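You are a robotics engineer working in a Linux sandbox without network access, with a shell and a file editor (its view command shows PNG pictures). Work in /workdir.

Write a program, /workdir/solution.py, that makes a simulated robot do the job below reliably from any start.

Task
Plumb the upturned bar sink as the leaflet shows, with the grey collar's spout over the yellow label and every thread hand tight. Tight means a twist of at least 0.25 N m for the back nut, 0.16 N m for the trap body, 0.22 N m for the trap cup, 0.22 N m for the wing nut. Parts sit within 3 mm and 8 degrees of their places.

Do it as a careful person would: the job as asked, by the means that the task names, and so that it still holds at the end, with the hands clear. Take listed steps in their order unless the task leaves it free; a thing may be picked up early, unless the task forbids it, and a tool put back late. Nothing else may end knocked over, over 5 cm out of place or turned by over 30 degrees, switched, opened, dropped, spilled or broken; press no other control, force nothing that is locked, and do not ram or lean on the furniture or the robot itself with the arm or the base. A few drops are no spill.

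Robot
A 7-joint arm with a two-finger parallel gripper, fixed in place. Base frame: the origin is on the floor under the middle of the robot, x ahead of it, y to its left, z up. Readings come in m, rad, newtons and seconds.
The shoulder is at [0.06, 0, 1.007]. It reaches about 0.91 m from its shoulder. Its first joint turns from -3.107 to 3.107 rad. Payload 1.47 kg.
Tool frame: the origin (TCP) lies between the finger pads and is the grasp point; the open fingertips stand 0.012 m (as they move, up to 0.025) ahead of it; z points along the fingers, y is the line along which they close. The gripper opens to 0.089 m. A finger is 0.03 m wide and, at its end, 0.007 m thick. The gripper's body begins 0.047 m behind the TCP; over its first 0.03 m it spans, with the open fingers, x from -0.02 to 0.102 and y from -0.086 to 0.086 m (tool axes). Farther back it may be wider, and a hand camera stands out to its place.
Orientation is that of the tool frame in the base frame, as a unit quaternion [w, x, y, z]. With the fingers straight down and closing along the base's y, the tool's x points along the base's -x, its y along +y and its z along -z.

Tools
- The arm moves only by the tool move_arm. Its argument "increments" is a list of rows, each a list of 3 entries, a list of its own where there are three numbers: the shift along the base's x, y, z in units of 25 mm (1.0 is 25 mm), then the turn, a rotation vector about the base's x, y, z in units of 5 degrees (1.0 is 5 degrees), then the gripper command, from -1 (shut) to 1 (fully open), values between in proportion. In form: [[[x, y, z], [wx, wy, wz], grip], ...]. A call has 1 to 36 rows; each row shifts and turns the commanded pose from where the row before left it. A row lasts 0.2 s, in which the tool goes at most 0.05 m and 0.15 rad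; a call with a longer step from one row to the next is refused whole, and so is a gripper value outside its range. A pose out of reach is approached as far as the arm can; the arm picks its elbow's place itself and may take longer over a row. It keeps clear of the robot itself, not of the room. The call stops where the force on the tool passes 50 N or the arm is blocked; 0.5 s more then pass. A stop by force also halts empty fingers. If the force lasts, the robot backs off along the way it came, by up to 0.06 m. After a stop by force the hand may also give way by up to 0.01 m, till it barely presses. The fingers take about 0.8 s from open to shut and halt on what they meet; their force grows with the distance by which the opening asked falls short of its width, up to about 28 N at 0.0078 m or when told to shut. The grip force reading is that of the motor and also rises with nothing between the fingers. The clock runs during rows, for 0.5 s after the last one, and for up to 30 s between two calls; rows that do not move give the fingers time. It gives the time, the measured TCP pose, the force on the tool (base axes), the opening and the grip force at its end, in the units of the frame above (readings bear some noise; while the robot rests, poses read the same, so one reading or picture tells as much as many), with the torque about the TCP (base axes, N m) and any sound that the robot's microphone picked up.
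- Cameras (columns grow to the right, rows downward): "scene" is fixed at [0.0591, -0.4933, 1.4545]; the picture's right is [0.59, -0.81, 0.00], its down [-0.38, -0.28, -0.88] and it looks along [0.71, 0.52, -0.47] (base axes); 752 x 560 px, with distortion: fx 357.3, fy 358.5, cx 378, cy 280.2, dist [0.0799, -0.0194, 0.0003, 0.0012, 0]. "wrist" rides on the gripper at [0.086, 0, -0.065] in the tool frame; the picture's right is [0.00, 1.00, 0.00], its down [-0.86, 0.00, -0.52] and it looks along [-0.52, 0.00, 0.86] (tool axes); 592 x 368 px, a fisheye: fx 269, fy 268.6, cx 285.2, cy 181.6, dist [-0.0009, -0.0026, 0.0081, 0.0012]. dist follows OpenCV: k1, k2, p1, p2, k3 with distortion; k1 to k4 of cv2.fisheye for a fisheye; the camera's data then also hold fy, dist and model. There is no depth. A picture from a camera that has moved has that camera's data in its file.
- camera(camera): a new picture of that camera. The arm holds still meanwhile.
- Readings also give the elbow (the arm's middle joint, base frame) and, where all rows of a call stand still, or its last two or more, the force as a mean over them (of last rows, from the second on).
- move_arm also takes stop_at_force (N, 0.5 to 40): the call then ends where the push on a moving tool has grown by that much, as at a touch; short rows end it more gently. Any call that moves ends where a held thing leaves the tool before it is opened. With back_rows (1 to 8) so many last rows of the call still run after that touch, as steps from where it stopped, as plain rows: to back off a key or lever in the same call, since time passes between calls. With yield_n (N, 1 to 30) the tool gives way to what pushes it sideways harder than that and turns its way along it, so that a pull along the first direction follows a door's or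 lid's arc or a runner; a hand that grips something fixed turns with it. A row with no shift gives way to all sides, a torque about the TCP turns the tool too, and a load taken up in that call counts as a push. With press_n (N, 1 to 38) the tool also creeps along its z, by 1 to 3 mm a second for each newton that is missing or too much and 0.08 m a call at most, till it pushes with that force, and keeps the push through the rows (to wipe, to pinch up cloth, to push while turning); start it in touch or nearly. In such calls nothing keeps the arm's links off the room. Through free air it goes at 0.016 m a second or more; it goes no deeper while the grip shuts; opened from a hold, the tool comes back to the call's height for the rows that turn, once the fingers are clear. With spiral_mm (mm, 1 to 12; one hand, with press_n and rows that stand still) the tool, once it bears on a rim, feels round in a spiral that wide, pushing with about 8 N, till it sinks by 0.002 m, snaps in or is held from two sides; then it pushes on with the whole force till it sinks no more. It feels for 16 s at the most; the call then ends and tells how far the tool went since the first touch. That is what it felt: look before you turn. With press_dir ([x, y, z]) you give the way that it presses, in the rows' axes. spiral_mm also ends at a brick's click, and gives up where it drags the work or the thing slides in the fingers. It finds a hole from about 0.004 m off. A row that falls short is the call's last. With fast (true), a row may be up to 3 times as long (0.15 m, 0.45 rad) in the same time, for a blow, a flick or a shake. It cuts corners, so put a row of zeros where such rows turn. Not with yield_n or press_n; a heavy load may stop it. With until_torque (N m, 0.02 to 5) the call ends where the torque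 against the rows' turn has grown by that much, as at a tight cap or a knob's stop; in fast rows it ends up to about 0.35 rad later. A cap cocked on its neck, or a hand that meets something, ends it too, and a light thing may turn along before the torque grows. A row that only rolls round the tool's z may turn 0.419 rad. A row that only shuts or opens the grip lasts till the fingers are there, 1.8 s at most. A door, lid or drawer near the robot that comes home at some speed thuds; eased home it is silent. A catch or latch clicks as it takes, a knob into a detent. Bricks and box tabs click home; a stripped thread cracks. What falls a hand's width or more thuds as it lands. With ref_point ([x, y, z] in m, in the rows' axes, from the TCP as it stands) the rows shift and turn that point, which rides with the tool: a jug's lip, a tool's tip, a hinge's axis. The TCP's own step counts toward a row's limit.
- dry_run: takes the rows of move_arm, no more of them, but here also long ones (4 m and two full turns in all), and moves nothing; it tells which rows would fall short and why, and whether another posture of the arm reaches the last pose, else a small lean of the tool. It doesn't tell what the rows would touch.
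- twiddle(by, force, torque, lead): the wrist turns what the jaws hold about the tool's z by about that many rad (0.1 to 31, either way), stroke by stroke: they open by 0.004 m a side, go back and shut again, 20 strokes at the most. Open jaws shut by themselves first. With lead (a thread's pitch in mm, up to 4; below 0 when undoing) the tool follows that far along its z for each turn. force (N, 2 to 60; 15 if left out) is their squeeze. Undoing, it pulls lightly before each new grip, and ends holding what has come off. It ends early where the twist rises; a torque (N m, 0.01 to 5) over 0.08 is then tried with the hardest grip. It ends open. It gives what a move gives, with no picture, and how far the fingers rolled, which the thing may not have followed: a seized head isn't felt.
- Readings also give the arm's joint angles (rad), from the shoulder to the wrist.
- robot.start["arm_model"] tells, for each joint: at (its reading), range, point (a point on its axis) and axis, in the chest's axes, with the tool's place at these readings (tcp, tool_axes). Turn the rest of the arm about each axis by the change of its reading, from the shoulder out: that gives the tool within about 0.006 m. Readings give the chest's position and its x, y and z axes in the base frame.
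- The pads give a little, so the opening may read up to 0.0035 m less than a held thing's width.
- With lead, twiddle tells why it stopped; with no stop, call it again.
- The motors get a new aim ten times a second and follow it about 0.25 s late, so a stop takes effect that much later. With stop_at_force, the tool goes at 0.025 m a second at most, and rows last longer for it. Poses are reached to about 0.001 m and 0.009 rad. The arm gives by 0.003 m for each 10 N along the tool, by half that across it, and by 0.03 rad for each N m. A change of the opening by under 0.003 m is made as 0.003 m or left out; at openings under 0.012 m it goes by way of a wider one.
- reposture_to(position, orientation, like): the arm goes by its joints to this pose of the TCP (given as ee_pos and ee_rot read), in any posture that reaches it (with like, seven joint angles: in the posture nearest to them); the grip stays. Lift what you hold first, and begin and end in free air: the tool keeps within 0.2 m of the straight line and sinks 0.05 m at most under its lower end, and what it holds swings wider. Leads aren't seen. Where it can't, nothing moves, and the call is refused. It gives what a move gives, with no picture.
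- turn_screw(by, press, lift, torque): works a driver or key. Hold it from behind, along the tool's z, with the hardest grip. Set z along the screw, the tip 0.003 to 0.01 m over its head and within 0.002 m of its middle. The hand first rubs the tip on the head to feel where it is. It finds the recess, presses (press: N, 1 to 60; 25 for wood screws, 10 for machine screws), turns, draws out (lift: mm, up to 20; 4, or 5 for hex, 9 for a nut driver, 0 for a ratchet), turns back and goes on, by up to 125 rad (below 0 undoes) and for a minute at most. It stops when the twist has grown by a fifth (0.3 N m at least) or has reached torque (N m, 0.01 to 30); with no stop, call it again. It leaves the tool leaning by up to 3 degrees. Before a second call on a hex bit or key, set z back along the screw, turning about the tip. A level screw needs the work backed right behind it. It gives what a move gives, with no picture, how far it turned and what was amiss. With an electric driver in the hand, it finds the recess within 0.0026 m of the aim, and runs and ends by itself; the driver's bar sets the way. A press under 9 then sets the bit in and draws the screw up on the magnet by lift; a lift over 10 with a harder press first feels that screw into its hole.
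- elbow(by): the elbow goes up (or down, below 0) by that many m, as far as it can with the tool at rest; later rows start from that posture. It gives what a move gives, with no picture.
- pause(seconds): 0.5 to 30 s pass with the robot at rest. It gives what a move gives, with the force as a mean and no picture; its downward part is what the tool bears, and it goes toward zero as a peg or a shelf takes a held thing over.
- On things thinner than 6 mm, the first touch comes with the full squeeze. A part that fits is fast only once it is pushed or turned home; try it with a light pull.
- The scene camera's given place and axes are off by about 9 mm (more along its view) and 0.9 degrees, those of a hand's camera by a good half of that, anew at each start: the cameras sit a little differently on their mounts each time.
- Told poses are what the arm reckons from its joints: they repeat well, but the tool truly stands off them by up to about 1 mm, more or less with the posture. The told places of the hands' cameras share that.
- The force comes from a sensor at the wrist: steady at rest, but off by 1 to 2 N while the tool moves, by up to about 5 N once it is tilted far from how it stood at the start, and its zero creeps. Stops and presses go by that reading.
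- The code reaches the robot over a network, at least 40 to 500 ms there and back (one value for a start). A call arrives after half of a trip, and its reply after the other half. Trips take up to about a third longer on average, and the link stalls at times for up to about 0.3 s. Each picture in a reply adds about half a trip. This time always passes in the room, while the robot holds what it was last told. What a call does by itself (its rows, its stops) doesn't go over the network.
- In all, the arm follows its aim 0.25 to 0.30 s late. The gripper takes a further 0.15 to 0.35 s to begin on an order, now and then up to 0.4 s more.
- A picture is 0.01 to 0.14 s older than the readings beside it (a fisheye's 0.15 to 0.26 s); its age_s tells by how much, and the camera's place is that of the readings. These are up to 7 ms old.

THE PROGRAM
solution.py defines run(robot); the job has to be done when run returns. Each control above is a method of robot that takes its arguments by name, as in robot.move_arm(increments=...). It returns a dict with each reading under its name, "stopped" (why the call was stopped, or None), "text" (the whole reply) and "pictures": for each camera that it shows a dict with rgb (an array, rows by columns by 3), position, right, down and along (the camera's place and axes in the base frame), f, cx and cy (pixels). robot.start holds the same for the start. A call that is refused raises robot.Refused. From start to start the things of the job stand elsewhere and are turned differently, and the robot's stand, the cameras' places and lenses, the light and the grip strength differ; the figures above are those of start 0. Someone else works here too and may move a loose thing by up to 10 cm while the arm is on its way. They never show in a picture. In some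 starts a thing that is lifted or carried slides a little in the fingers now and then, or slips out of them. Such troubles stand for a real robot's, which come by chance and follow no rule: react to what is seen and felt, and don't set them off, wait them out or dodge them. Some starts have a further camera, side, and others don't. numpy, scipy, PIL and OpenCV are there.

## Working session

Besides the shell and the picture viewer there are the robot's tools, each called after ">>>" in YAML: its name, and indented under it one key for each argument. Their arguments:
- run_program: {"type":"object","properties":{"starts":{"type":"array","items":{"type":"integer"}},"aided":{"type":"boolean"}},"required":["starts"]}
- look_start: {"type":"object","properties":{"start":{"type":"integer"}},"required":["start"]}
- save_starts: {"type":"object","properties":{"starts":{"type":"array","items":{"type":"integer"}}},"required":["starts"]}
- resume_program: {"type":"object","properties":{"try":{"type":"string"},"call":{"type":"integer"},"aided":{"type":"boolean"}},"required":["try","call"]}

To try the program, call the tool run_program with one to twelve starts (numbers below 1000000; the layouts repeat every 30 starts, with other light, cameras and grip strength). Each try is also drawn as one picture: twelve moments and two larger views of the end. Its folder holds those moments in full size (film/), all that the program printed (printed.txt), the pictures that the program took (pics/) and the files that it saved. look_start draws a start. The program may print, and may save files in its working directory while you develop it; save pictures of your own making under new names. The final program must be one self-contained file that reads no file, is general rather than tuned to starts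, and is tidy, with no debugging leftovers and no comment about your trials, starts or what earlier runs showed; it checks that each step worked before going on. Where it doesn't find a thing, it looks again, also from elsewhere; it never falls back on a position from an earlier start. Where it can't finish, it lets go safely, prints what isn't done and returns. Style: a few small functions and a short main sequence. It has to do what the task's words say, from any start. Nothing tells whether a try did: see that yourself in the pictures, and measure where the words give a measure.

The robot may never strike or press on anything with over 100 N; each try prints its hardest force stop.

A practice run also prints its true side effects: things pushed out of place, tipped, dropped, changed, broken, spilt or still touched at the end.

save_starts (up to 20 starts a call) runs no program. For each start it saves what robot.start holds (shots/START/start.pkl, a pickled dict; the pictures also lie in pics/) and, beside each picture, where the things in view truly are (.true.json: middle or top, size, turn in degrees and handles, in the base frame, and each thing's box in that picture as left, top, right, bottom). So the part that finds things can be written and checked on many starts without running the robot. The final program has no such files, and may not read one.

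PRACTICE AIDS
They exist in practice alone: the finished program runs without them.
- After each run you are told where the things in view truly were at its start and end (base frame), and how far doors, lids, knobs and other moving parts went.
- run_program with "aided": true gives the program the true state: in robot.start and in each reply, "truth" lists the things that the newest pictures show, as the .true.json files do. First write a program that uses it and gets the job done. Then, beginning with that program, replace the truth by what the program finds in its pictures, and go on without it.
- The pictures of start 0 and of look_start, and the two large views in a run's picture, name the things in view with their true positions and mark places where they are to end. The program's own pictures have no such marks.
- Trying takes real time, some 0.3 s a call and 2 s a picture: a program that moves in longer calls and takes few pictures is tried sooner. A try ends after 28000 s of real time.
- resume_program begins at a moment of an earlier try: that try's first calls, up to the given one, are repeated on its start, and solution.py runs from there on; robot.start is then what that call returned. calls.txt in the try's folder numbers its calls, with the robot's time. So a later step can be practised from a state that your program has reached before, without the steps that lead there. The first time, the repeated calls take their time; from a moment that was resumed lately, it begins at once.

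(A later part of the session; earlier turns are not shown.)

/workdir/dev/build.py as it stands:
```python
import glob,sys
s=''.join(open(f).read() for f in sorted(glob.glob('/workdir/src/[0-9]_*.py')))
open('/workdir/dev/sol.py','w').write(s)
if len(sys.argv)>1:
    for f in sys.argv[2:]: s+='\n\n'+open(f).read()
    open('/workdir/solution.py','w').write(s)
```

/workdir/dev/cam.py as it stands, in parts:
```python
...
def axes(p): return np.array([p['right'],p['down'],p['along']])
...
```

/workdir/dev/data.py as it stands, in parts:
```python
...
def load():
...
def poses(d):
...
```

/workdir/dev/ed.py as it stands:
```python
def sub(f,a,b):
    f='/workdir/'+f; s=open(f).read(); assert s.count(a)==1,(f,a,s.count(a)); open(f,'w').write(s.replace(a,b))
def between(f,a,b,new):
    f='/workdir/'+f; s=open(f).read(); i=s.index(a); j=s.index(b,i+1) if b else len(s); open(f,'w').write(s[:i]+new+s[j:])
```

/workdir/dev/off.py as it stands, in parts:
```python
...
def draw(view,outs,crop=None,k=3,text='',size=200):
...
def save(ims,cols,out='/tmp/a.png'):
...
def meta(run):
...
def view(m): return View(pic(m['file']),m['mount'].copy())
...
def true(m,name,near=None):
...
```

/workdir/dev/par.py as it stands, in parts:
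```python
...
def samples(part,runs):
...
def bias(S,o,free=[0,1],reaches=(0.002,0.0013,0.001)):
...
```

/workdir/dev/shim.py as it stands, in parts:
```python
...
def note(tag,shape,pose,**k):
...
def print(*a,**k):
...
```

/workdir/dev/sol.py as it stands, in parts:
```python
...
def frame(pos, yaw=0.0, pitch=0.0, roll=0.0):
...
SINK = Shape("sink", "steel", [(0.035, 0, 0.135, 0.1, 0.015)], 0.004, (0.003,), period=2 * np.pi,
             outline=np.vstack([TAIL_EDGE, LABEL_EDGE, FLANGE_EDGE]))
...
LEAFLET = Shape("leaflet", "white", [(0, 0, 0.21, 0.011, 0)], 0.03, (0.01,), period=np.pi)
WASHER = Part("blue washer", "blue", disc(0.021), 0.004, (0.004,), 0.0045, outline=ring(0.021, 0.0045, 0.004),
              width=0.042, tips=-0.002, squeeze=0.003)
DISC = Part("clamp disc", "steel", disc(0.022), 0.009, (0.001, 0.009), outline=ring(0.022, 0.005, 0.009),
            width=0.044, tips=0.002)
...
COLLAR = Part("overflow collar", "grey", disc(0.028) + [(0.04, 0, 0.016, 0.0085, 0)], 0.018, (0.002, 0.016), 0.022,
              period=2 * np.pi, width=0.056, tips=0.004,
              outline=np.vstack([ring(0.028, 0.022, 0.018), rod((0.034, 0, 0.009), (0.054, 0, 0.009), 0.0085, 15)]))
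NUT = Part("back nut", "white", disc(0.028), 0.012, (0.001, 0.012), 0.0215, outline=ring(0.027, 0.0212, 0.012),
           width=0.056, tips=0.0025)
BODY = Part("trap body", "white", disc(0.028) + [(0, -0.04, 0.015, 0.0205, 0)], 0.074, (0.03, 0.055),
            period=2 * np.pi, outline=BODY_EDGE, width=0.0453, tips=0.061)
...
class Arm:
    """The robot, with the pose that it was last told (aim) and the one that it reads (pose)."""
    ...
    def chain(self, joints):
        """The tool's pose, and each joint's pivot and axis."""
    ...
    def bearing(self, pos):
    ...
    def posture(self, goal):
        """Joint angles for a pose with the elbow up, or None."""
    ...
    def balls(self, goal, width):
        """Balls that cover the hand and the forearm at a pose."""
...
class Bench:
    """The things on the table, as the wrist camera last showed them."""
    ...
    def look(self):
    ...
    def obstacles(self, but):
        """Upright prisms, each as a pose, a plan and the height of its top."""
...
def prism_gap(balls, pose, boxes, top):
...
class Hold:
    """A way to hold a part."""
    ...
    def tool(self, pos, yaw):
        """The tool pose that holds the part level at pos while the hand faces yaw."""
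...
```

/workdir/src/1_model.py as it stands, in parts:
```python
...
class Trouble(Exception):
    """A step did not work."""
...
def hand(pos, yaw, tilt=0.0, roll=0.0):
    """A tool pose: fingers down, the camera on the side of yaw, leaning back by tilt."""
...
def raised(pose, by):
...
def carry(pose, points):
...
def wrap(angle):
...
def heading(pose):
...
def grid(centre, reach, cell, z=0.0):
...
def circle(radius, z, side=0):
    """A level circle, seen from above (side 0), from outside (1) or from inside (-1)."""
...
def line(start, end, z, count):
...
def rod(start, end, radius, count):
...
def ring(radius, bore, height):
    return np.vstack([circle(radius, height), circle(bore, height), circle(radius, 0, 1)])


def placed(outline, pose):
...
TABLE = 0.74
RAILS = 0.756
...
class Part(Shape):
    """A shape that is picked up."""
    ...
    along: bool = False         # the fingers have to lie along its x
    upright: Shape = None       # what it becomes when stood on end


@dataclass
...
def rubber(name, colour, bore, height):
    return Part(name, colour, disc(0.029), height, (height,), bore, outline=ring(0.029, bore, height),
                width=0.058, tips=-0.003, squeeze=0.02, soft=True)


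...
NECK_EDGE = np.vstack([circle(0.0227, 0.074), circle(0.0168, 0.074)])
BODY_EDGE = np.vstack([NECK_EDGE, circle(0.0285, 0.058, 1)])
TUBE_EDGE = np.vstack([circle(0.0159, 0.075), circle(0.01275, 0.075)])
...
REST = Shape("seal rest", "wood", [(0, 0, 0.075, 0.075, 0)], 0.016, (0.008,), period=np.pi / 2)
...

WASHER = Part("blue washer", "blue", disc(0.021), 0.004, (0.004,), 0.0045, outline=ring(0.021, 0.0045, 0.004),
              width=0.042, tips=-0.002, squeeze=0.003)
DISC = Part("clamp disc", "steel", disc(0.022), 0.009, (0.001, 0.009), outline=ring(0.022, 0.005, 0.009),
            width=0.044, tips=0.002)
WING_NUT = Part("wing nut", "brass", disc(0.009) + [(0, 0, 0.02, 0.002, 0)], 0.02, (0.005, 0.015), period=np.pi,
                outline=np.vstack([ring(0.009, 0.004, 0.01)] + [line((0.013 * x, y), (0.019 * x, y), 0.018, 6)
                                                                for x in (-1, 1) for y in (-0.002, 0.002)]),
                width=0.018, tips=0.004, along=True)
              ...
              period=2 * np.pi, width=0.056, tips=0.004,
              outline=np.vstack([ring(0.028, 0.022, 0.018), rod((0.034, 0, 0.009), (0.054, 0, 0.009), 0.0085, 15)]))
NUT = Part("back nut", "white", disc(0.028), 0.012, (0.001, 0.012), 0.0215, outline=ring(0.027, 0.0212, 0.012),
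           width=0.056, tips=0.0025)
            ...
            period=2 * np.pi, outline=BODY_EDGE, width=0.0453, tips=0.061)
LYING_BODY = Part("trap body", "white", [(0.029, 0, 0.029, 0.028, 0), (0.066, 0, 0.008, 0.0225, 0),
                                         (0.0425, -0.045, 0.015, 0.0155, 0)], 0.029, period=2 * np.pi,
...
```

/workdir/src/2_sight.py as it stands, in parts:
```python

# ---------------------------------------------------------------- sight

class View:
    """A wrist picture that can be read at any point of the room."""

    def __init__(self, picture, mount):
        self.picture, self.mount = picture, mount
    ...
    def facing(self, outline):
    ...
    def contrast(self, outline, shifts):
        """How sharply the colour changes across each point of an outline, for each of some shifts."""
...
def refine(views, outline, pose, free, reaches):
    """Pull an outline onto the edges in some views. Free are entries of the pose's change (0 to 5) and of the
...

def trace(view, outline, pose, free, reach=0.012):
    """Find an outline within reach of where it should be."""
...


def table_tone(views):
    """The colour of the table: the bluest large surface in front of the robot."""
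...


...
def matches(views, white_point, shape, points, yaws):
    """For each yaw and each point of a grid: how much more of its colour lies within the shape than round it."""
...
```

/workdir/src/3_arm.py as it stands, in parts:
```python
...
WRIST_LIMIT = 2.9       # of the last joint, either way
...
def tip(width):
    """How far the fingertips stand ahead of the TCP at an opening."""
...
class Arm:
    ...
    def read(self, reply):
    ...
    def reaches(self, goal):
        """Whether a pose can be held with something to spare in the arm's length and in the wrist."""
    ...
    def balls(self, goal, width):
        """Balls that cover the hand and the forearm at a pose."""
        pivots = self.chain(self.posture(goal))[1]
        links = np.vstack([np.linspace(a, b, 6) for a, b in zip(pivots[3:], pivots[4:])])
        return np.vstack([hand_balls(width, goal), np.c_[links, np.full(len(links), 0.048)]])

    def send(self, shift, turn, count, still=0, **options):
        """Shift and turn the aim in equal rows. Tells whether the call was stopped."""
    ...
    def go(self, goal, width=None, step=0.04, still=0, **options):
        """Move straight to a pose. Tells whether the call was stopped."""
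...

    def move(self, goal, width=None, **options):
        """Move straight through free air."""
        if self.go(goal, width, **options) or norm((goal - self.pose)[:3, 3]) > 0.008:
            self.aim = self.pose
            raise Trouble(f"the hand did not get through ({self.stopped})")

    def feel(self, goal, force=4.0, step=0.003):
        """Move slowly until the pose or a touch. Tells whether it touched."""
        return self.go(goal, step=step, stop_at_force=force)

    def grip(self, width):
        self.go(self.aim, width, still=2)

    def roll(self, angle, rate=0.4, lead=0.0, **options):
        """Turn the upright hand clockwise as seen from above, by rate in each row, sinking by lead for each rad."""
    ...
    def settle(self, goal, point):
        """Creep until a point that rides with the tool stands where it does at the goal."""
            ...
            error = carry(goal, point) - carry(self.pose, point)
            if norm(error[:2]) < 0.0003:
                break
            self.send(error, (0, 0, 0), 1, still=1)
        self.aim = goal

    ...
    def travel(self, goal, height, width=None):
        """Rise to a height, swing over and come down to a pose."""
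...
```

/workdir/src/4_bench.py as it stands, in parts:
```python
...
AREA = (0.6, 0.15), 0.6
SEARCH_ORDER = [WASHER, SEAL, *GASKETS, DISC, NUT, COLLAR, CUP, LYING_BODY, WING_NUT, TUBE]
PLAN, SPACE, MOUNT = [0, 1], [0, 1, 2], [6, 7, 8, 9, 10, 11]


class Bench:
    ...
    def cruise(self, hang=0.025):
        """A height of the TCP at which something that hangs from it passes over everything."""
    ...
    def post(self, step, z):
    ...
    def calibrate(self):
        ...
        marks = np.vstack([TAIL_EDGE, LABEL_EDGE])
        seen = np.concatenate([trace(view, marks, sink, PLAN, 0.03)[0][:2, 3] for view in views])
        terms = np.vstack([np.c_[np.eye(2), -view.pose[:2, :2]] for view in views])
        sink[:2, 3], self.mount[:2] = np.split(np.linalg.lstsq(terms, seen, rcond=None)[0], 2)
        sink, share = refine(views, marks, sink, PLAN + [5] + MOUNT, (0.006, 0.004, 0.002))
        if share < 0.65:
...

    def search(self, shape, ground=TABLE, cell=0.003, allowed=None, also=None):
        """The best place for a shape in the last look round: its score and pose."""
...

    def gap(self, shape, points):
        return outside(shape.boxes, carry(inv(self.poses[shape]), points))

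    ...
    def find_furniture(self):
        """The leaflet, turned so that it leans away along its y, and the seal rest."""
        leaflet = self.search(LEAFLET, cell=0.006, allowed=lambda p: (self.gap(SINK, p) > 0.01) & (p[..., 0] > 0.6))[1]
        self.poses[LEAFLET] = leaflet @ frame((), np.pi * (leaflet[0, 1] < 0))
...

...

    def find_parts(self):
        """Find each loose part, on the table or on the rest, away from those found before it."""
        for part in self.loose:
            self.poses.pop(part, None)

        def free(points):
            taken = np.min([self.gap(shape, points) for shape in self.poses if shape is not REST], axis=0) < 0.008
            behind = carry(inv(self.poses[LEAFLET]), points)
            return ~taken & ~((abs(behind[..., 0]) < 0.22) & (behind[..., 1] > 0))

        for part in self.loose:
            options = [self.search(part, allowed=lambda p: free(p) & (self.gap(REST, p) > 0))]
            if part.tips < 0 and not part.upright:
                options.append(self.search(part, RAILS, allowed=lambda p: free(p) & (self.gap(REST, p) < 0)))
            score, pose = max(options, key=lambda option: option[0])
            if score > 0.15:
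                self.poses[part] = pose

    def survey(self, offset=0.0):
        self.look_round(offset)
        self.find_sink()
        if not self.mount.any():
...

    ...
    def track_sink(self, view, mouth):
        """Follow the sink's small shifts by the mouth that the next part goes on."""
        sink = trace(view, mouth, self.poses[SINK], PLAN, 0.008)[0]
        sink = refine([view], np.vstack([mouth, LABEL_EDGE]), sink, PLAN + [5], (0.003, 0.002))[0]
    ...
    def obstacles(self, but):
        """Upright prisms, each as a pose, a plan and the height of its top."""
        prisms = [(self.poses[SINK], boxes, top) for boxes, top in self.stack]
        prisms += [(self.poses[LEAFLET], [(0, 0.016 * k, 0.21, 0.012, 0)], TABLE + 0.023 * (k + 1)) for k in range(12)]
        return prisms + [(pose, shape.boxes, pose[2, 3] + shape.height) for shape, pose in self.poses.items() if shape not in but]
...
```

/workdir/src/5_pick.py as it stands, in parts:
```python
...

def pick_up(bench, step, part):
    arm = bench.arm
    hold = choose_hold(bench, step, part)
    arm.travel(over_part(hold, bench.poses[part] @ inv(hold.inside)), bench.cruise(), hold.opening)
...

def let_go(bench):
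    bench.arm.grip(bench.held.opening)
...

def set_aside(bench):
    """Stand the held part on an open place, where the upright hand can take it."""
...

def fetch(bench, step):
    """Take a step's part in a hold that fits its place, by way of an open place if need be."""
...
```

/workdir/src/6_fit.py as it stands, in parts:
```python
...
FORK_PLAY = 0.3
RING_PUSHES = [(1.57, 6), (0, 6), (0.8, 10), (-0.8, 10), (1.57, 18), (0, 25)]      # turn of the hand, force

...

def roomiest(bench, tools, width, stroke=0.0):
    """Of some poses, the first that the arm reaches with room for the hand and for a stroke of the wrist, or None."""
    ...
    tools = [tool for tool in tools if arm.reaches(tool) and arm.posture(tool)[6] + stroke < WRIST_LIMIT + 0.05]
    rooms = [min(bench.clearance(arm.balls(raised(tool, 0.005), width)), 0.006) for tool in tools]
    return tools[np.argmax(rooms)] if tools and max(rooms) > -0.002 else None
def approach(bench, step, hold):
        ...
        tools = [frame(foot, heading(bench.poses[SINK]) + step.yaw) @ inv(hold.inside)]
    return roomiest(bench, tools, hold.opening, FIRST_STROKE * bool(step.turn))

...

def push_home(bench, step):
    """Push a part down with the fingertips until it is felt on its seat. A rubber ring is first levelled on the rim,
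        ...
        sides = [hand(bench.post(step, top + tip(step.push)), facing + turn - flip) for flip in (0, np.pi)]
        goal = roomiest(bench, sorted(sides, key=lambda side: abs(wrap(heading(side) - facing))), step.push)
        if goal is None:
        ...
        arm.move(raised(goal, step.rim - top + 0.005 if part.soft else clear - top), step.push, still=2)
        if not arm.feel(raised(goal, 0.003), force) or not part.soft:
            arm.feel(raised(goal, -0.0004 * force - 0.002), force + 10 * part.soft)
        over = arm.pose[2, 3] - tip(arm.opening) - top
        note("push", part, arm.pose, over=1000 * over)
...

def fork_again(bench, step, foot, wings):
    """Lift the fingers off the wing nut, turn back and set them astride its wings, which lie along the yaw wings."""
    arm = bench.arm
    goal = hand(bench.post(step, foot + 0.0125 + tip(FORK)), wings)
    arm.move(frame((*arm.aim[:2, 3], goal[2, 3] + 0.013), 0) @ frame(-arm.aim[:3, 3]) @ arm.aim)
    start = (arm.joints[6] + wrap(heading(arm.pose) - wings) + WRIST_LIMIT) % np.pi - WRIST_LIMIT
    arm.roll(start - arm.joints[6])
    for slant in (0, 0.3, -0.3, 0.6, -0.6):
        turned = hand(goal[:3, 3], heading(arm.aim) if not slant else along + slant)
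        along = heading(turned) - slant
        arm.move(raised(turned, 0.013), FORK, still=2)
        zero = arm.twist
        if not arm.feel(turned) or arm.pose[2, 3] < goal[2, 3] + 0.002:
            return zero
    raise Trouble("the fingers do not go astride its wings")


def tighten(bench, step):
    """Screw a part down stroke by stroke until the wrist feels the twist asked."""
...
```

>>> resume_program:
  try: "runs/032_start108"
  call: 2

```text
start 108: the program ran to its end; ended at 171 s after 170 calls; force stops 0; side effects: none; picture: runs/033_start108/film.png
truly, at the start (base frame, m): bar sink middle [0.561, 0.159, 0.818], turned -90.0 degrees; black gasket middle [0.5, 0.438, 0.758], turned -90.0 degrees; overflow collar middle [0.664, 0.488, 0.749], turned -102.0 degrees; black gasket middle [0.5, 0.362, 0.758], turned -90.0 degrees; dip tube middle [0.813, -0.215, 0.777], turned 74.0 degrees; red seal middle [0.576, 0.438, 0.758], turned -90.0 degrees; blue washer middle [0.576, 0.362, 0.758], turned -90.0 degrees; clamp disc middle [0.752, 0.096, 0.744], turned -160.0 degrees; back nut middle [0.812, 0.415, 0.746], turned -77.0 degrees; trap body middle [0.589, -0.072, 0.765], turned -125.0 degrees; trap cup middle [0.678, -0.276, 0.768], turned 18.0 degrees; wing nut middle [0.763, -0.125, 0.75], turned -83.0 degrees
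truly, at the end (base frame, m): bar sink middle [0.561, 0.159, 0.818], turned -90.0 degrees; black gasket middle [0.5, 0.438, 0.758], turned -90.0 degrees; overflow collar middle [0.664, 0.488, 0.749], turned -102.0 degrees; black gasket middle [0.5, 0.362, 0.758], turned -90.0 degrees; dip tube middle [0.813, -0.215, 0.777], turned 74.0 degrees; red seal middle [0.576, 0.438, 0.758], turned -90.0 degrees; blue washer middle [0.576, 0.362, 0.758], turned -90.0 degrees; clamp disc middle [0.752, 0.096, 0.744], turned -160.0 degrees; back nut middle [0.812, 0.415, 0.746], turned -77.0 degrees; trap body middle [0.589, -0.072, 0.765], turned -125.0 degrees; trap cup middle [0.678, -0.276, 0.768], turned 18.0 degrees; wing nut middle [0.763, -0.125, 0.75], turned -83.0 degrees
, 0.9, 0.3], [0.0, 0.0, 0.0], [0.0, 0.0, 0.0], [0.0, 0.0, 0.0], [0.0, 0.0, 0.0]]
0.3 (0, 1) [[0.0, 0.0, 0.0], [0.0, 0.0, 0.0], [0.0, 0.0, 0.0], [0.0, 0.0, 0.0], [0.0, 0.0, 0.0], [0.0, 0.0, 0.0], [0.0, 0.0, 0.0], [0.0, 0.0, 0.0], [0.0, 0.0, 0.0], [0.0, 0.0, 0.0]]
0.5 (1, 0) [[0.0, 0.0, 0.0], [1.1, -0.7, -0.1], [0.0, 0.0, 0.0], [0.0, 0.0, 0.0], [0.0, 0.0, 0.0], [-1.0, -0.4, -0.2], [0.1, 0.0, 0.0], [-0.1, 0.0, 0.0], [0.0, 0.0, 0.0], [0.0, 0.0, 0.0]]
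0.5 (0, 1) [[-0.3, 1.4, 0.3], [0.0, -0.1, 0.0], [0.0, 0.7, -0.3], [0.0, 0.0, 0.0], [0.3, -1.1, 0.1], [0.0, 0.1, 0.0], [0.0, 0.0, 0.0], [0.0, 0.0, 0.0], [0.0, 0.0, 0.0], [0.0, 0.0, 0.0]]
0.8 (1, 0) [[1.0, -0.7, -0.1], [1.1, 0.4, 0.2], [0.0, -0.1, 0.0], [0.0, 0.0, 0.0], [-1.1, -0.1, -0.2], [-1.1, -0.3, 0.1], [1.1, 0.2, -0.1], [-1.1, -0.4, 0.0], [0.1, 0.1, 0.0], [0.0, 0.0, 0.0]]
0.8 (0, 1) [[-0.1, 1.2, 0.0], [-0.3, 1.0, 0.0], [0.7, 1.2, 0.0], [-0.8, -1.1, -0.1], [0.2, -1.2, 0.0], [0.2, -1.0, 0.0], [0.0, 1.1, -0.2], [0.2, -0.9, 0.3], [0.0, 0.1, 0.1], [0.0, 0.0, 0.0]]
1 [[np.float64(0.39), np.float64(0.26)], [np.float64(1.31), np.float64(0.74), np.float64(0.65), np.float64(0.42), np.float64(0.37)], [np.float64(1.32), np.float64(0.51), np.float64(0.39), np.float64(0.67), np.float64(0.4)], [np.float64(0.67), np.float64(0.11)], [np.float64(0.57), np.float64(0.39), np.float64(0.39), np.float64(0.96), np.float64(0.76)], [np.float64(0.65), np.float64(0.5), np.float64(1.0), np.float64(0.53), np.float64(0.52)], [np.float64(0.35), np.float64(0.57), np.float64(0.82), np.float64(0.49), np.float64(0.93)], [np.float64(0.58), np.float64(0.58), np.float64(1.04), np.float64(0.55), np.float64(0.93)]]
0.6 [[np.float64(1.11), np.float64(0.29)], [np.float64(0.96), np.float64(0.89), np.float64(0.28)], [np.float64(0.24)], [np.float64(0.39), np.float64(0.41), np.float64(0.23)], [np.float64(0.13)], [np.float64(0.42), np.float64(0.35), np.float64(0.35), np.float64(0.69), np.float64(0.69)], [np.float64(0.43), np.float64(0.09)], [np.float64(0.43), np.float64(0.31), np.float64(0.55), np.float64(0.89), np.float64(0.61)]]
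0.4 [[np.float64(0.94), np.float64(0.94), np.float64(0.44), np.float64(0.31), np.float64(0.31)], [np.float64(0.13)], [np.float64(0.54), np.float64(0.35), np.float64(0.35), np.float64(0.35), np.float64(0.75)], [np.float64(0.94), np.float64(0.27)], [np.float64(0.27)], [np.float64(0.66), np.float64(0.35), np.float64(0.66), np.float64(0.49), np.float64(0.65)], [np.float64(0.5), np.float64(0.14)], [np.float64(0.38), np.float64(0.25)]]
```

```bash
cd /workdir && cat dev/t6.py | head -40; cat > /tmp/w.py <<'E'
import sys; sys.path.insert(0,'/workdir/dev')
from off import *
np.set_printoptions(precision=3,suppress=True,linewidth=200)
st=pickle.load(open('/workdir/shots/18/start.pkl','rb'))
class R: start=st
arm=Arm(R)
M=meta('032_start108'); m=[m for m in M if m['n']==572][0]
b=Bench(arm); b.poses={SINK:m['poses']['sink'],LEAFLET:m['poses']['leaflet']}
inside=m['held'][2]@frame((),0,np.pi/2); h=Hold(BODY,inside,0.045,0.06,True,0)
place=np.array([0.54,-0.18,0.74]); 
for turn in (-1.05,):
    goal=h.tool(place,arm.bearing(place)+turn); goal[2,3]=0.857; print(goal)
    j=arm.posture(goal); pose,piv,ax=arm.chain(j); print(j); print(piv[3:]); print(ax[3:])
    B=arm.balls(goal,0.045); print([round(prism_gap(B,*p),3) for p in b.obstacles(())][:3])
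print([(t['name'],t['centre']) for t in M[-1]['truth']])
E
python3 /tmp/w.py; ls shots | head -40 | tr '\n' ' '
```

```text
# offline planner check on all layouts, from truth
import sys,pickle,time
from lay import things
from sol import *
import sol
sol.note=lambda *a,**k:None
from data import load,poses as dposes
LEAF={s%30:dposes(d)['waste leaflet'] for s,d in load().items()}
def u2(a): return np.array([np.cos(a),np.sin(a)])
class R:
    def __init__(s,st): s.start=st
def setup(s):
    st=pickle.load(open(f'/workdir/shots/{s}/start.pkl','rb')); b=Bench(Arm(R(st))); g=0
    for t in things(s):
        c=np.array(t['centre'][:2]); y=np.radians(t['yaw']); n=t['name']
        if n=='bar sink': b.poses[SINK]=frame((*(c-0.035*u2(y)),TABLE),y)
        elif n=='overflow collar': b.poses[COLLAR]=frame((*(c+0.014*u2(y)),TABLE),y+np.pi)
        elif n=='trap body': b.poses[LYING_BODY]=frame((*(c-0.016*u2(y)-0.037*u2(y+np.pi/2)),TABLE+0.028),y+np.pi/2)
        elif n=='black gasket': b.poses[GASKETS[g]]=frame((*c,RAILS)); g+=1; rails=y
        elif n!='seal rest':
            p=next(p for p in SEARCH_ORDER if p.name==n); b.poses[p]=frame((*c,RAILS if p in(WASHER,SEAL) else TABLE),y*bool(p.period))
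    b.poses[REST]=frame((*np.mean([b.poses[p][:2,3] for p in (SEAL,GASKETS[0],GASKETS[1])]+[b.poses[SEAL][:2,3]+0.076*u2(rails)],0),TABLE),rails)
    if s in LEAF: q=LEAF[s]; b.poses[LEAFLET]=frame((*(q[:2]-0.085*u2(q[2]+np.pi/2)),TABLE),q[2])
    else: b.poses[LEAFLET]=frame((0.95,0.2,TABLE),-np.pi/2)
    return b
if __name__=='__main__':
  print({k:np.round(v,2).tolist() for k,v in LEAF.items()})
  for s in map(int,sys.argv[1:]):
    b=setup(s); t=time.time(); o=[]
    for st in STEPS:
        p=b.form(st.part)
        if p is None: o.append('-'); continue
        try:
            h=choose_hold(b,st,p); tool=b.poses[p]@inv(h.inside)
            room=b.clearance(b.arm.balls(tool,h.opening),(p,REST))
            o.append(f"{p.name.split()[-1][:4]}{'' if h.final else '*'}{'W' if h.width==COLLAR_WALL else ''}/{np.degrees(np.arccos(min(1,-tool[2,2]))):.0f}/{room*1000:.0f}")
            if h.final and p is st.part:
                a=approach(b,st,h); o[-1]+=f">{b.clearance(b.arm.balls(raised(a,0.005),h.opening))*1000:.0f}"
        except Trouble as e: o.append(p.name+' FAIL')
        del b.poses[p]; b.stack.append(([(st.post,0,0,0,st.part.radius)],st.seat+st.part.height))
[[ 0.002 -0.987  0.16   0.538]
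 [ 0.001 -0.16  -0.987 -0.168]
 [ 1.     0.002  0.001  0.857]
 [ 0.     0.     0.     1.   ]]
[ 0.171  0.625  0.     2.125 -1.561  1.575  2.748]
[[ 0.271  0.037  1.214]
 [ 0.47   0.071  0.927]
 [ 0.47   0.071  0.927]
 [ 0.514 -0.02   0.857]]
[[-0.171  0.985 -0.   ]
 [ 0.376  0.065 -0.924]
 [-0.912 -0.148 -0.382]
 [ 0.16  -0.987  0.001]]
[np.float64(0.039), np.float64(0.086), np.float64(0.241)]
[('bar sink', [0.56, 0.159, 0.818]), ('black gasket', [0.56, 0.194, 0.865]), ('overflow collar', [0.56, 0.208, 0.854]), ('black gasket', [0.561, 0.194, 0.842]), ('dip tube', [0.813, -0.215, 0.777]), ('red seal', [0.576, 0.438, 0.758]), ('blue washer', [0.559, 0.049, 0.746]), ('clamp disc', [0.56, 0.049, 0.752]), ('back nut', [0.56, 0.194, 0.874]), ('trap body', [0.589, -0.072, 0.765]), ('trap cup', [0.678, -0.276, 0.768]), ('wing nut', [0.56, 0.049, 0.767]), ('waste leaflet', [0.908, 0.06, 0.873])]
0 1 10 11 12 13 14 15 16 17 18 19 2 20 21 22 23 24 25 26 27 28 29 3 4 5 6 7 8 9 
```

View /workdir/runs/032_start108/film/11_839s.png

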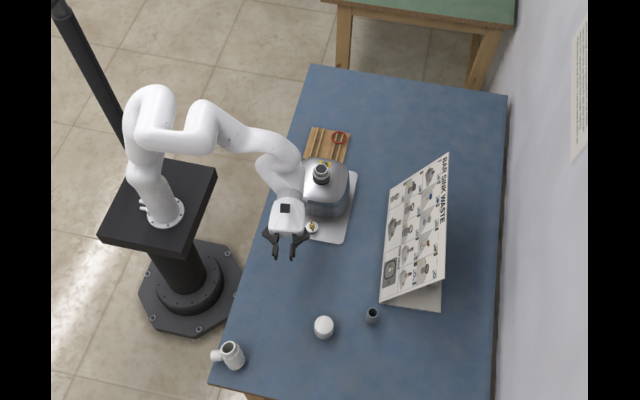

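```bash
cd /workdir/dev && cat > /tmp/p.py <<'E'
from ed import *
M='src/1_model.py'
sub(M,'''    return np.vstack([circle(radius, height), circle(bore, height), circle(radius, 0, 1)])''',
'''    """The edges of a flat ring, as its rounded corners show them."""
    return np.vstack([circle(radius, height), circle(bore, height - 0.0004), circle(radius, 0.0003, 1), circle(bore, 0.0005, -1)])''')
sub(M,'outline=ring(0.029, bore, height),','outline=ring(0.029, bore, height - 0.0007),')
sub(M,'''outline=ring(0.021, 0.0045, 0.004),
              width=0.042, tips=-0.002, squeeze=0.003)''','''outline=ring(0.0208, 0.0045, 0.0034),
              width=0.042, tips=-0.002)''')
sub(M,'outline=ring(0.022, 0.005, 0.009)','outline=ring(0.0216, 0.0053, 0.0089)')
sub(M,'''np.vstack([ring(0.009, 0.004, 0.01)] + [line((0.013 * x, y), (0.019 * x, y), 0.018, 6)
                                                                for x in (-1, 1) for y in (-0.002, 0.002)])''',
'''np.vstack([ring(0.0085, 0.0049, 0.011)] + [line((0.013 * x, y), (0.019 * x, y), 0.018, 6)
                                                                   for x in (-1, 1) for y in (-0.002, 0.002)])''')
sub(M,'ring(0.028, 0.022, 0.018)','ring(0.028, 0.0218, 0.017)')
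sub(M,'ring(0.027, 0.0212, 0.012)','ring(0.028, 0.0218, 0.0109)')
sub(M,'BODY_EDGE = np.vstack([NECK_EDGE, circle(0.0285, 0.058, 1)])','BODY_EDGE = np.vstack([NECK_EDGE, circle(0.0285, 0.058, 1), rod((0, -0.036, 0.0425), (0, -0.058, 0.0425), 0.0155, 12)])')
sub(M,'''    upright: Shape = None       # what it becomes when stood on end
''','''    upright: Shape = None       # what it becomes when stood on end
    laid: np.ndarray = None     # the frame of that in this one
''')
between(M,'LYING_BODY = Part','SEAL = ','''ON_OUTLET = frame((), 0, np.pi / 2) @ frame((), 0.21)
LYING_BODY = Part("trap body", "white", [(0.029, 0, 0.029, 0.028, 0), (0.066, 0, 0.008, 0.0225, 0),
                                         (0.0425, -0.045, 0.015, 0.0155, 0)], 0.029, period=2 * np.pi, origin=0.028,
                  outline=placed(np.vstack([BODY_EDGE, rod((0, 0, 0.003), (0, 0, 0.03), 0.028, 12)]), ON_OUTLET),
                  width=0.0453, tips=-0.011, grip_x=0.076, along=True, upright=BODY, laid=ON_OUTLET)
''')
S='src/2_sight.py'
between(S,'def trace(','def table_tone','''def trace(view, outline, pose, reach, turns=(0,)):
    """Find an outline within reach of where it should be, and turned by about one of some turns."""
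    shifts = grid((0, 0), reach, 0.001).reshape(-1, 3)
    best = (-1, pose)
    for turn in turns:
        turned = pose @ frame((), turn)
        seen = placed(outline, turned)
        support = np.sqrt(np.minimum(view.contrast(seen[view.facing(seen)], shifts), 60)).mean(0)
        if support.max() > best[0]:
            best = support.max(), frame(shifts[support.argmax()]) @ turned
    return refine([view], outline, best[1], PLAN + YAW * (len(turns) > 1), (0.0013, 0.001, 0.001))


''')
sub(S,'''# ---------------------------------------------------------------- sight

''','''# ---------------------------------------------------------------- sight

PLAN, SPACE, YAW, MOUNT = [0, 1], [0, 1, 2], [5], [6, 7, 8, 9, 10, 11]      # what a fit may change


''')
A='src/3_arm.py'
sub(A,'''        pivots = self.chain(self.posture(goal))[1]
        links = np.vstack([np.linspace(a, b, 6) for a, b in zip(pivots[3:], pivots[4:])])
''','''        _, pivots, axes = self.chain(self.posture(goal))
        spans = (pivots[3:5], pivots[5] + np.outer((-0.05, 0.05), axes[5]), carry(goal, [(0, 0, -0.15), (0, 0, -0.27)]))
        links = np.vstack([np.linspace(*span, 6) for span in spans])
''')
between(A,'    def move(','    def feel(','''    def move(self, goal, width=None, **options):
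        """Move straight through free air, and once more if the hand ends a little off."""
        for _ in range(2):
            stopped = self.go(goal, width, **options)
            miss = norm((goal - self.pose)[:3, 3])
            if miss < 0.0016 and not stopped:
                return
            self.aim = self.pose
            if stopped or miss > 0.012:
                raise Trouble(f"the hand did not get through ({self.stopped})")

''')
sub(A,'''            if norm(error[:2]) < 0.0003:
                break
            self.send(error, (0, 0, 0), 1, still=1)''','''            if norm(error[:2]) < 0.0004:
                break
            self.send(0.6 * error, (0, 0, 0), 1, still=1)''')
B='src/4_bench.py'
sub(B,'PLAN, SPACE, MOUNT = [0, 1], [0, 1, 2], [6, 7, 8, 9, 10, 11]\n','')
s=open('/workdir/'+B).read().replace('PLAN + [5]','PLAN + YAW'); open('/workdir/'+B,'w').write(s)
sub(B,'trace(view, marks, sink, PLAN, 0.03)','trace(view, marks, sink, 0.03)')
sub(B,'trace(view, mouth, self.poses[SINK], PLAN, 0.008)','trace(view, mouth, self.poses[SINK], 0.008)')
sub(B,'''        self.poses[part], share = trace(view, part.outline, pose, PLAN + YAW * bool(part.period), 0.006)
''','''        turns = np.arange(-0.15, 0.16, 0.03) if part.period else [0]
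        if part.height > 0.05:
            pose, turns = trace(view, part.outline, pose, 0.018)[0], part.yaws(0.06)
        self.poses[part], share = trace(view, part.outline, pose, 0.005, turns)
''')
sub(B,'''for boxes, top in self.stack]
        prisms +=''','''for boxes, top in self.stack if SINK not in but]
        prisms +=''')
between(B,'    def search(','    def gap(','''    def search(self, shape, ground=TABLE, cell=0.003, weight=None, also=None):
        """The best place for a shape in the last look round: its score and pose."""
        points = grid(*AREA, cell, ground + shape.origin)
        yaws = shape.yaws(0.05 if cell > 0.004 else 0.1)
        scores = sum(matches(self.views, self.white_point, s, points, yaws) for s in (shape, also) if s)
        if weight:
            scores = scores * weight(points)
        yaw, *cell_index = np.unravel_index(scores.argmax(), scores.shape)
        return scores.max(), frame(points[tuple(cell_index)], yaws[yaw])

''')
sub(B,'cell=0.006, allowed=lambda','cell=0.006, weight=lambda')
between(B,'    def find_parts(','    def survey(','''    def find_parts(self):
        """Find each loose part, on the table or on the rest, away from those found before it. Parts that had a place
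        come first and are rather looked for there."""
        known = {part: self.poses.pop(part)[:3, 3] for part in self.loose if part in self.poses}

        def free(points):
            taken = np.min([self.gap(shape, points) for shape in self.poses if shape is not REST], axis=0) < 0.008
            behind = carry(inv(self.poses[LEAFLET]), points)
            stays = norm(points - known.get(part, 0), axis=-1) < 0.012
            return (~taken & ~((abs(behind[..., 0]) < 0.22) & (behind[..., 1] > 0))) * (1 + 0.7 * stays)

        for part in sorted(self.loose, key=lambda part: part not in known):
            options = [self.search(part, weight=lambda p: free(p) * (self.gap(REST, p) > 0))]
            if part.tips < 0 and not part.upright:
                options.append(self.search(part, RAILS, weight=lambda p: free(p) * (self.gap(REST, p) < 0)))
            score, pose = max(options, key=lambda option: option[0])
            note("survey", part, pose, score=score)
            if score > 0.15:
                self.poses[part] = pose

''')
P='src/5_pick.py'
between(P,'def pick_up(','def let_go(','''def hover(bench, step, part):
    """Choose a hold and look at the part from just above it; choose anew if it lies turned against what was thought."""
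    for _ in range(3):
        hold, seen = choose_hold(bench, step, part), heading(bench.poses[part])
        bench.arm.travel(over_part(hold, bench.poses[part] @ inv(hold.inside)), bench.cruise(), hold.opening)
        bench.locate(part)
        found, symmetry = bench.poses[part], 2 if part is WING_NUT else 1
        turn = wrap(symmetry * (heading(found) - seen)) / symmetry if part.period else 0
        bench.poses[part] = frame(found[:3, 3], seen + turn)
        if abs(turn) < 0.3:
            return hold
    raise Trouble("its turn cannot be made out")


def pick_up(bench, step, part):
    arm, hold = bench.arm, hover(bench, step, part)
    pose = bench.poses.pop(part)
    tool = pose @ inv(hold.inside)
    above = raised(tool, part.height - part.tips + 0.012)
    arm.move(above)
    arm.settle(above, hold.inside[:3, 3])
    if arm.feel(tool) and arm.pose[2, 3] > tool[2, 3] + 0.002:
        raise Trouble("the fingers met something on the way down")
    arm.grip(max(hold.width - part.squeeze, 0))
    if not arm.holds or abs(arm.opening - hold.width + part.soft * part.squeeze) > 0.005:
        raise Trouble("the fingers did not close on it")
    across = hold.inside[1, 3]
    hold.inside = inv(arm.pose) @ pose
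    hold.inside[1, 3] = across
    bench.held = hold


def check_hold(bench, view):
    """See where the level part sits in the fingers, as it may have slid."""
    hold, arm = bench.held, bench.arm
    if not arm.holds:
        raise Trouble("it slipped out of the fingers")
    note("hold", hold.part, arm.pose @ hold.inside)
    if hold.part.soft:
        return
    pose = trace(view, hold.part.outline, arm.pose @ hold.inside, 0.004)[0]
    pose, share = refine([view], hold.part.outline, pose, SPACE, (0.002, 0.0013, 0.001))
    note("plan", hold.part, pose, share=share, shift=1000 * (inv(arm.pose) @ pose - hold.inside)[:3, 3])
    if share < 0.25:
        raise Trouble("it sits askew in the fingers")
    hold.inside = inv(arm.pose) @ pose


''')
between(P,'def set_aside(','def fetch(','''def parking(bench, hold):
    """An open place with room for hand and wrist: the tool pose that sets the part there, and the upright one over it."""
    arm, best = bench.arm, (0.008, None)
    for place, turn in product(bench.open_places()[:25], (-1.05, 1.05, -1.57, 1.57)):
        yaw = arm.bearing(place) + turn
        goal = hold.tool(place + (0, 0, hold.part.origin), yaw)
        room = bench.clearance(arm.balls(goal, hold.opening)) if arm.reaches(goal) else 0
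        best = max(best, (room, (goal, hand((*place[:2], bench.cruise(hold.hang)), yaw))), key=lambda option: option[0])
        if room > 0.024:
            break
    if best[1] is None:
        raise Trouble("there is no open place for it")
    return best[1]


def set_aside(bench):
    """Stand the held part on an open place, where the upright hand can take it."""
    arm, hold = bench.arm, bench.held
    if hold.part.upright and hold.final:
        bench.loose[bench.loose.index(hold.part)] = hold.part.upright
        hold.part, hold.inside = hold.part.upright, hold.inside @ hold.part.laid
    goal, upright = parking(bench, hold)
    arm.travel(upright, upright[2, 3])
    arm.travel(raised(goal, 0.035), upright[2, 3])
    arm.feel(raised(goal, -0.006), 3)
    if not arm.holds:
        raise Trouble("it slipped out of the fingers")
    pose = arm.pose @ hold.inside
    let_go(bench)
    bench.poses[hold.part] = frame((*pose[:2, 3], TABLE + hold.part.origin), heading(pose) * bool(hold.part.period))
    arm.move(raised(arm.aim, 0.03), step=0.01)
    arm.travel(upright, upright[2, 3])


''')
F='src/6_fit.py'
sub(F,'RING_PUSHES = [(1.57, 6), (0, 6), (0.8, 10), (-0.8, 10), (1.57, 18), (0, 25)] ','RING_PUSHES = [(1.57, 22), (0, 25), (0.8, 30), (-0.8, 35)] ')
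sub(F,'def roomiest(bench, tools, width, stroke=0.0):','def roomiest(bench, step, tools, width, stroke=0.0):')
sub(F,'''    arm = bench.arm
    tools = [tool''','''    arm, but = bench.arm, () if step.post else (SINK,)
    tools = [tool''')
sub(F,'arm.balls(raised(tool, 0.005), width)), 0.006)','arm.balls(raised(tool, 0.005), width), but), 0.006)')
sub(F,'roomiest(bench, tools, hold','roomiest(bench, step, tools, hold')
sub(F,'roomiest(bench, sorted','roomiest(bench, step, sorted')
sub(F,'''        if not arm.feel(raised(goal, 0.003), force) or not part.soft:
            arm.feel(raised(goal, -0.0004 * force - 0.002), force + 10 * part.soft)
''','''        arm.feel(raised(goal, -0.0004 * force - 0.002), force)
''')
between(F,'def fork_again(','def tighten(','''def fork_again(bench, step, foot, wings):
    """Lift the fingers off the wing nut, turn back and set them astride its wings, which lie about along the yaw wings."""
    arm, low = bench.arm, bench.post(step, foot + 0.0125 + tip(FORK))
    arm.move(raised(arm.aim, low[2] + 0.013 - arm.aim[2, 3]))
    start = (arm.joints[6] + wrap(heading(arm.pose) - wings) + WRIST_LIMIT) % np.pi - WRIST_LIMIT
    arm.roll(start - arm.joints[6])
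    for yaw in heading(arm.aim) - np.array([0, 0.3, 0.6, -0.3, -0.6]):
        arm.move(raised(hand(low, yaw), 0.013), FORK, still=2)
        zero = arm.twist
        if not arm.feel(hand(low, yaw)) or arm.pose[2, 3] < low[2] + 0.002:
            return zero
    raise Trouble("the fingers do not go astride its wings")


''')
sub(F,'''def push_home(''','''def aim_spout(bench, step):
    """Look where the collar's spout points, and turn the collar till it is over the label."""
    arm, hold = bench.arm, bench.arm.pose @ frame((), np.pi)
    raise NotImplementedError


def push_home(''')
E
python3 /tmp/p.py && cd .. && python3 dev/build.py && echo ok
```

```text
Traceback (most recent call last):
  File "/tmp/p.py", line 1, in <module>
    from ed import *
ModuleNotFoundError: No module named 'ed'
```

```bash
cd /workdir/dev && python3 - <<'E'
s=open('/tmp/p.py').read()
i=s.index("sub(F,'''def push_home(''',")
s=s[:i]+'''sub(F,"def push_home(",\'\'\'def aim_spout(bench, step):
    """Look where the collar's spout points, and turn the collar till it is over the label."""
    arm, part, yaw = bench.arm, step.part, heading(bench.poses[SINK]) + step.yaw
    grip = hand(bench.post(step, step.seat + part.tips + tip(part.width)), yaw)
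    for _ in range(4):
        arm.travel(raised(grip, 0.08), bench.cruise())
        pose, share = trace(bench.look(), part.outline, frame(bench.post(step, step.seat), yaw), 0.003, np.arange(-0.5, 0.5, 0.03))
        off = wrap(heading(pose) - yaw)
        note("spout", part, pose, share=share, off=np.degrees(off))
        if share < 0.25:
            raise Trouble("it is not on its seat")
        if abs(off) < 0.05:
            return
        arm.feel(grip @ frame((), -off))
        arm.grip(part.width - part.squeeze)
        arm.roll(off, 0.05)
        arm.grip(part.width + 0.015)
    raise Trouble("its spout does not come over the label")


def push_home(\'\'\')
sub(F,"    if step.push:\\n","    if step.part is COLLAR:\\n        aim_spout(bench, step)\\n    if step.push:\\n")
'''
open('/tmp/p.py','w').write(s)
E
PYTHONPATH=. python3 /tmp/p.py && cd .. && python3 dev/build.py && cat > /tmp/c.py <<'E'
import sys; sys.path.insert(0,'/workdir/dev')
from par import *
runs=[os.path.basename(r) for r in sorted(glob.glob('/workdir/runs/032_*')) if '110' not in r]
for part in (WASHER,DISC,NUT,COLLAR,WING_NUT):
    S=[s for s in samples(part,runs) if s[0]=='hand']; print(part.name,len(S))
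    bias(S,part.outline); bias(S,part.outline,[0,1,2])
# locate on the recorded hovers
class A: pass
for r in runs:
    for m in meta(r):
        if not m['who'].endswith('pick_up>pick_up'): continue
        for part in (BODY,LYING_BODY):
            key='trap body'+('_lying' if part is LYING_BODY else '')
            if key in m['poses'] and norm(m['poses'][key][:2,3]-m['pose'][:2,3])<0.085:
                b=Bench(None); b.look=lambda:view(m); b.white_point=m['white']; b.poses={part:m['poses'][key].copy()}
                T,t=true(m,'trap body')
                sol.note=lambda tag,shape,pose,**k: print(r,m['n'],key,k,np.round(1000*(pose-T)[:3,3],1),np.round(np.degrees(wrap(heading(pose)-heading(T))),1),'neck',np.round(1000*(carry(pose,(0.07,0,0))-carry(T,(0.07,0,0))),1))
                try: b.locate(part)
                except Trouble as e: print('   ',e)
E
time python3 /tmp/c.py
```

```text
blue washer 16
       hand 16 [-0.2  0.3  0.  57.4] sd [0.5 0.6 0.  4.1]
       hand 16 [-0.3  0.3 -0.1 58.7] sd [0.6 0.6 0.6 3.3]
clamp disc 14
       hand 14 [ 0.2  0.3  0.  47.7] sd [0.3 0.5 0.  7.3]
       hand 14 [-0.5  0.4 -0.7 51.6] sd [0.6 0.5 0.6 5.9]
back nut 6
       hand 6 [-0.3 -0.   0.  62. ] sd [0.3 0.3 0.  6.5]
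       hand 6 [-0.3 -0.   0.  61.5] sd [0.4 0.3 0.3 7.8]
overflow collar 7
       hand 7 [-0.4  0.2  0.  55.9] sd [ 0.7  0.7  0.  10.6]
       hand 7 [-0.6  0.1 -0.3 58.5] sd [0.9 0.8 0.6 7. ]
wing nut 16
       hand 16 [-0.3  0.2  0.  61.8] sd [0.4 0.6 0.  8.3]
       hand 16 [-0.5  0.1 -0.3 61.4] sd [0.8 0.6 0.9 8.8]
032_start102 484 trap body_lying {'score': np.float64(0.5738768893055033), 'share': np.float64(0.4427083333333333)} [0.  0.9 0. ] -0.7 neck [0.3 0.1 0. ]
032_start102 512 trap body {'score': np.float64(0.48626196001157074), 'share': np.float64(0.725609756097561)} [-0.2 -1.1  0. ] -0.6 neck [ 0.4 -1.5  0. ]
032_start108 564 trap body_lying {'score': np.float64(0.5437489867988301), 'share': np.float64(0.609375)} [-0.5  0.1  0. ] -1.3 neck [-1.4 -1.2  0. ]
032_start91 479 trap body_lying {'score': np.float64(0.5393472854158357), 'share': np.float64(0.7253886010362695)} [0.3 0.4 0. ] -1.0 neck [ 0.2 -0.8  0. ]
032_start91 513 trap body {'score': np.float64(0.3916678190965867), 'share': np.float64(0.6646341463414634)} [-0.6 -0.9  0. ] 0.5 neck [-0.1 -0.6  0. ]
032_start91 562 trap body {'score': np.float64(0.39398362285073424), 'share': np.float64(0.6402439024390244)} [-0.6 -0.7  0. ] 0.3 neck [-0.3 -0.6  0. ]
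032_start94 551 trap body_lying {'score': np.float64(0.5774472843028801), 'share': np.float64(0.36787564766839376)} [ 2.  -3.3  0. ] -5.4 neck [-4.6 -2.7  0. ]
032_start94 573 trap body {'score': np.float64(0.42816389242053854), 'share': np.float64(0.6319018404907976)} [ 0.9 -0.4  0. ] 0.6 neck [ 1.5 -0.1  0. ]
032_start94 620 trap body {'score': np.float64(0.4328088225138283), 'share': np.float64(0.6687116564417178)} [ 1.  -0.3  0. ] 0.2 neck [ 1.3 -0.2  0. ]
real	0m7.330s
user	0m7.105s
sys	0m0.362s
```

```bash
cd /workdir && cat > /tmp/c2.py <<'E'
import sys; sys.path.insert(0,'/workdir/dev')
from off import *
ims=[]
for r,n in (('032_start102',484),('032_start108',564),('032_start91',479),('032_start94',551)):
    m=[m for m in meta(r) if m['n']==n][0]
    T,t=true(m,'trap body'); v=view(m); T[2,3]=0.768
    b=Bench(None); b.look=lambda:view(m); b.white_point=m['white']; b.poses={LYING_BODY:m['poses']['trap body_lying'].copy()}
    p0=b.poses[LYING_BODY].copy(); b.locate(LYING_BODY); print(np.round(1000*(p0-T)[:3,3],1),np.degrees(wrap(heading(p0)-heading(T))),t)
    ims.append(draw(v,[placed(LYING_BODY.outline,T),placed(LYING_BODY.outline,b.poses[LYING_BODY])],k=2.5,size=240,text=f"{r}"))
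save(ims,2)
E
python3 /tmp/c2.py | cut -c1-200
```

```text
[-0.8  0.9  0. ] -1.811266146075302 {'name': 'trap body', 'centre': [0.521, -0.037, 0.765], 'size': [0.057, 0.089, 0.074], 'yaw': -71.0, 'tilt': 90, 'foot_top_z': [0.728, 0.802]}
[-3.9 -1.3  0. ] 1.5859432245692633 {'name': 'trap body', 'centre': [0.589, -0.072, 0.765], 'size': [0.057, 0.089, 0.074], 'yaw': -125.0, 'tilt': 90, 'foot_top_z': [0.728, 0.802]}
[1.1 1.1 0. ] -1.766167018889595 {'name': 'trap body', 'centre': [0.653, 0.155, 0.765], 'size': [0.057, 0.089, 0.074], 'yaw': -93.0, 'tilt': 90, 'foot_top_z': [0.728, 0.802]}
[-0.3  2.6  0. ] 1.2901637114869062 {'name': 'trap body', 'centre': [0.472, -0.033, 0.765], 'size': [0.057, 0.089, 0.074], 'yaw': 178.0, 'tilt': 90, 'foot_top_z': [0.728, 0.802]}
```

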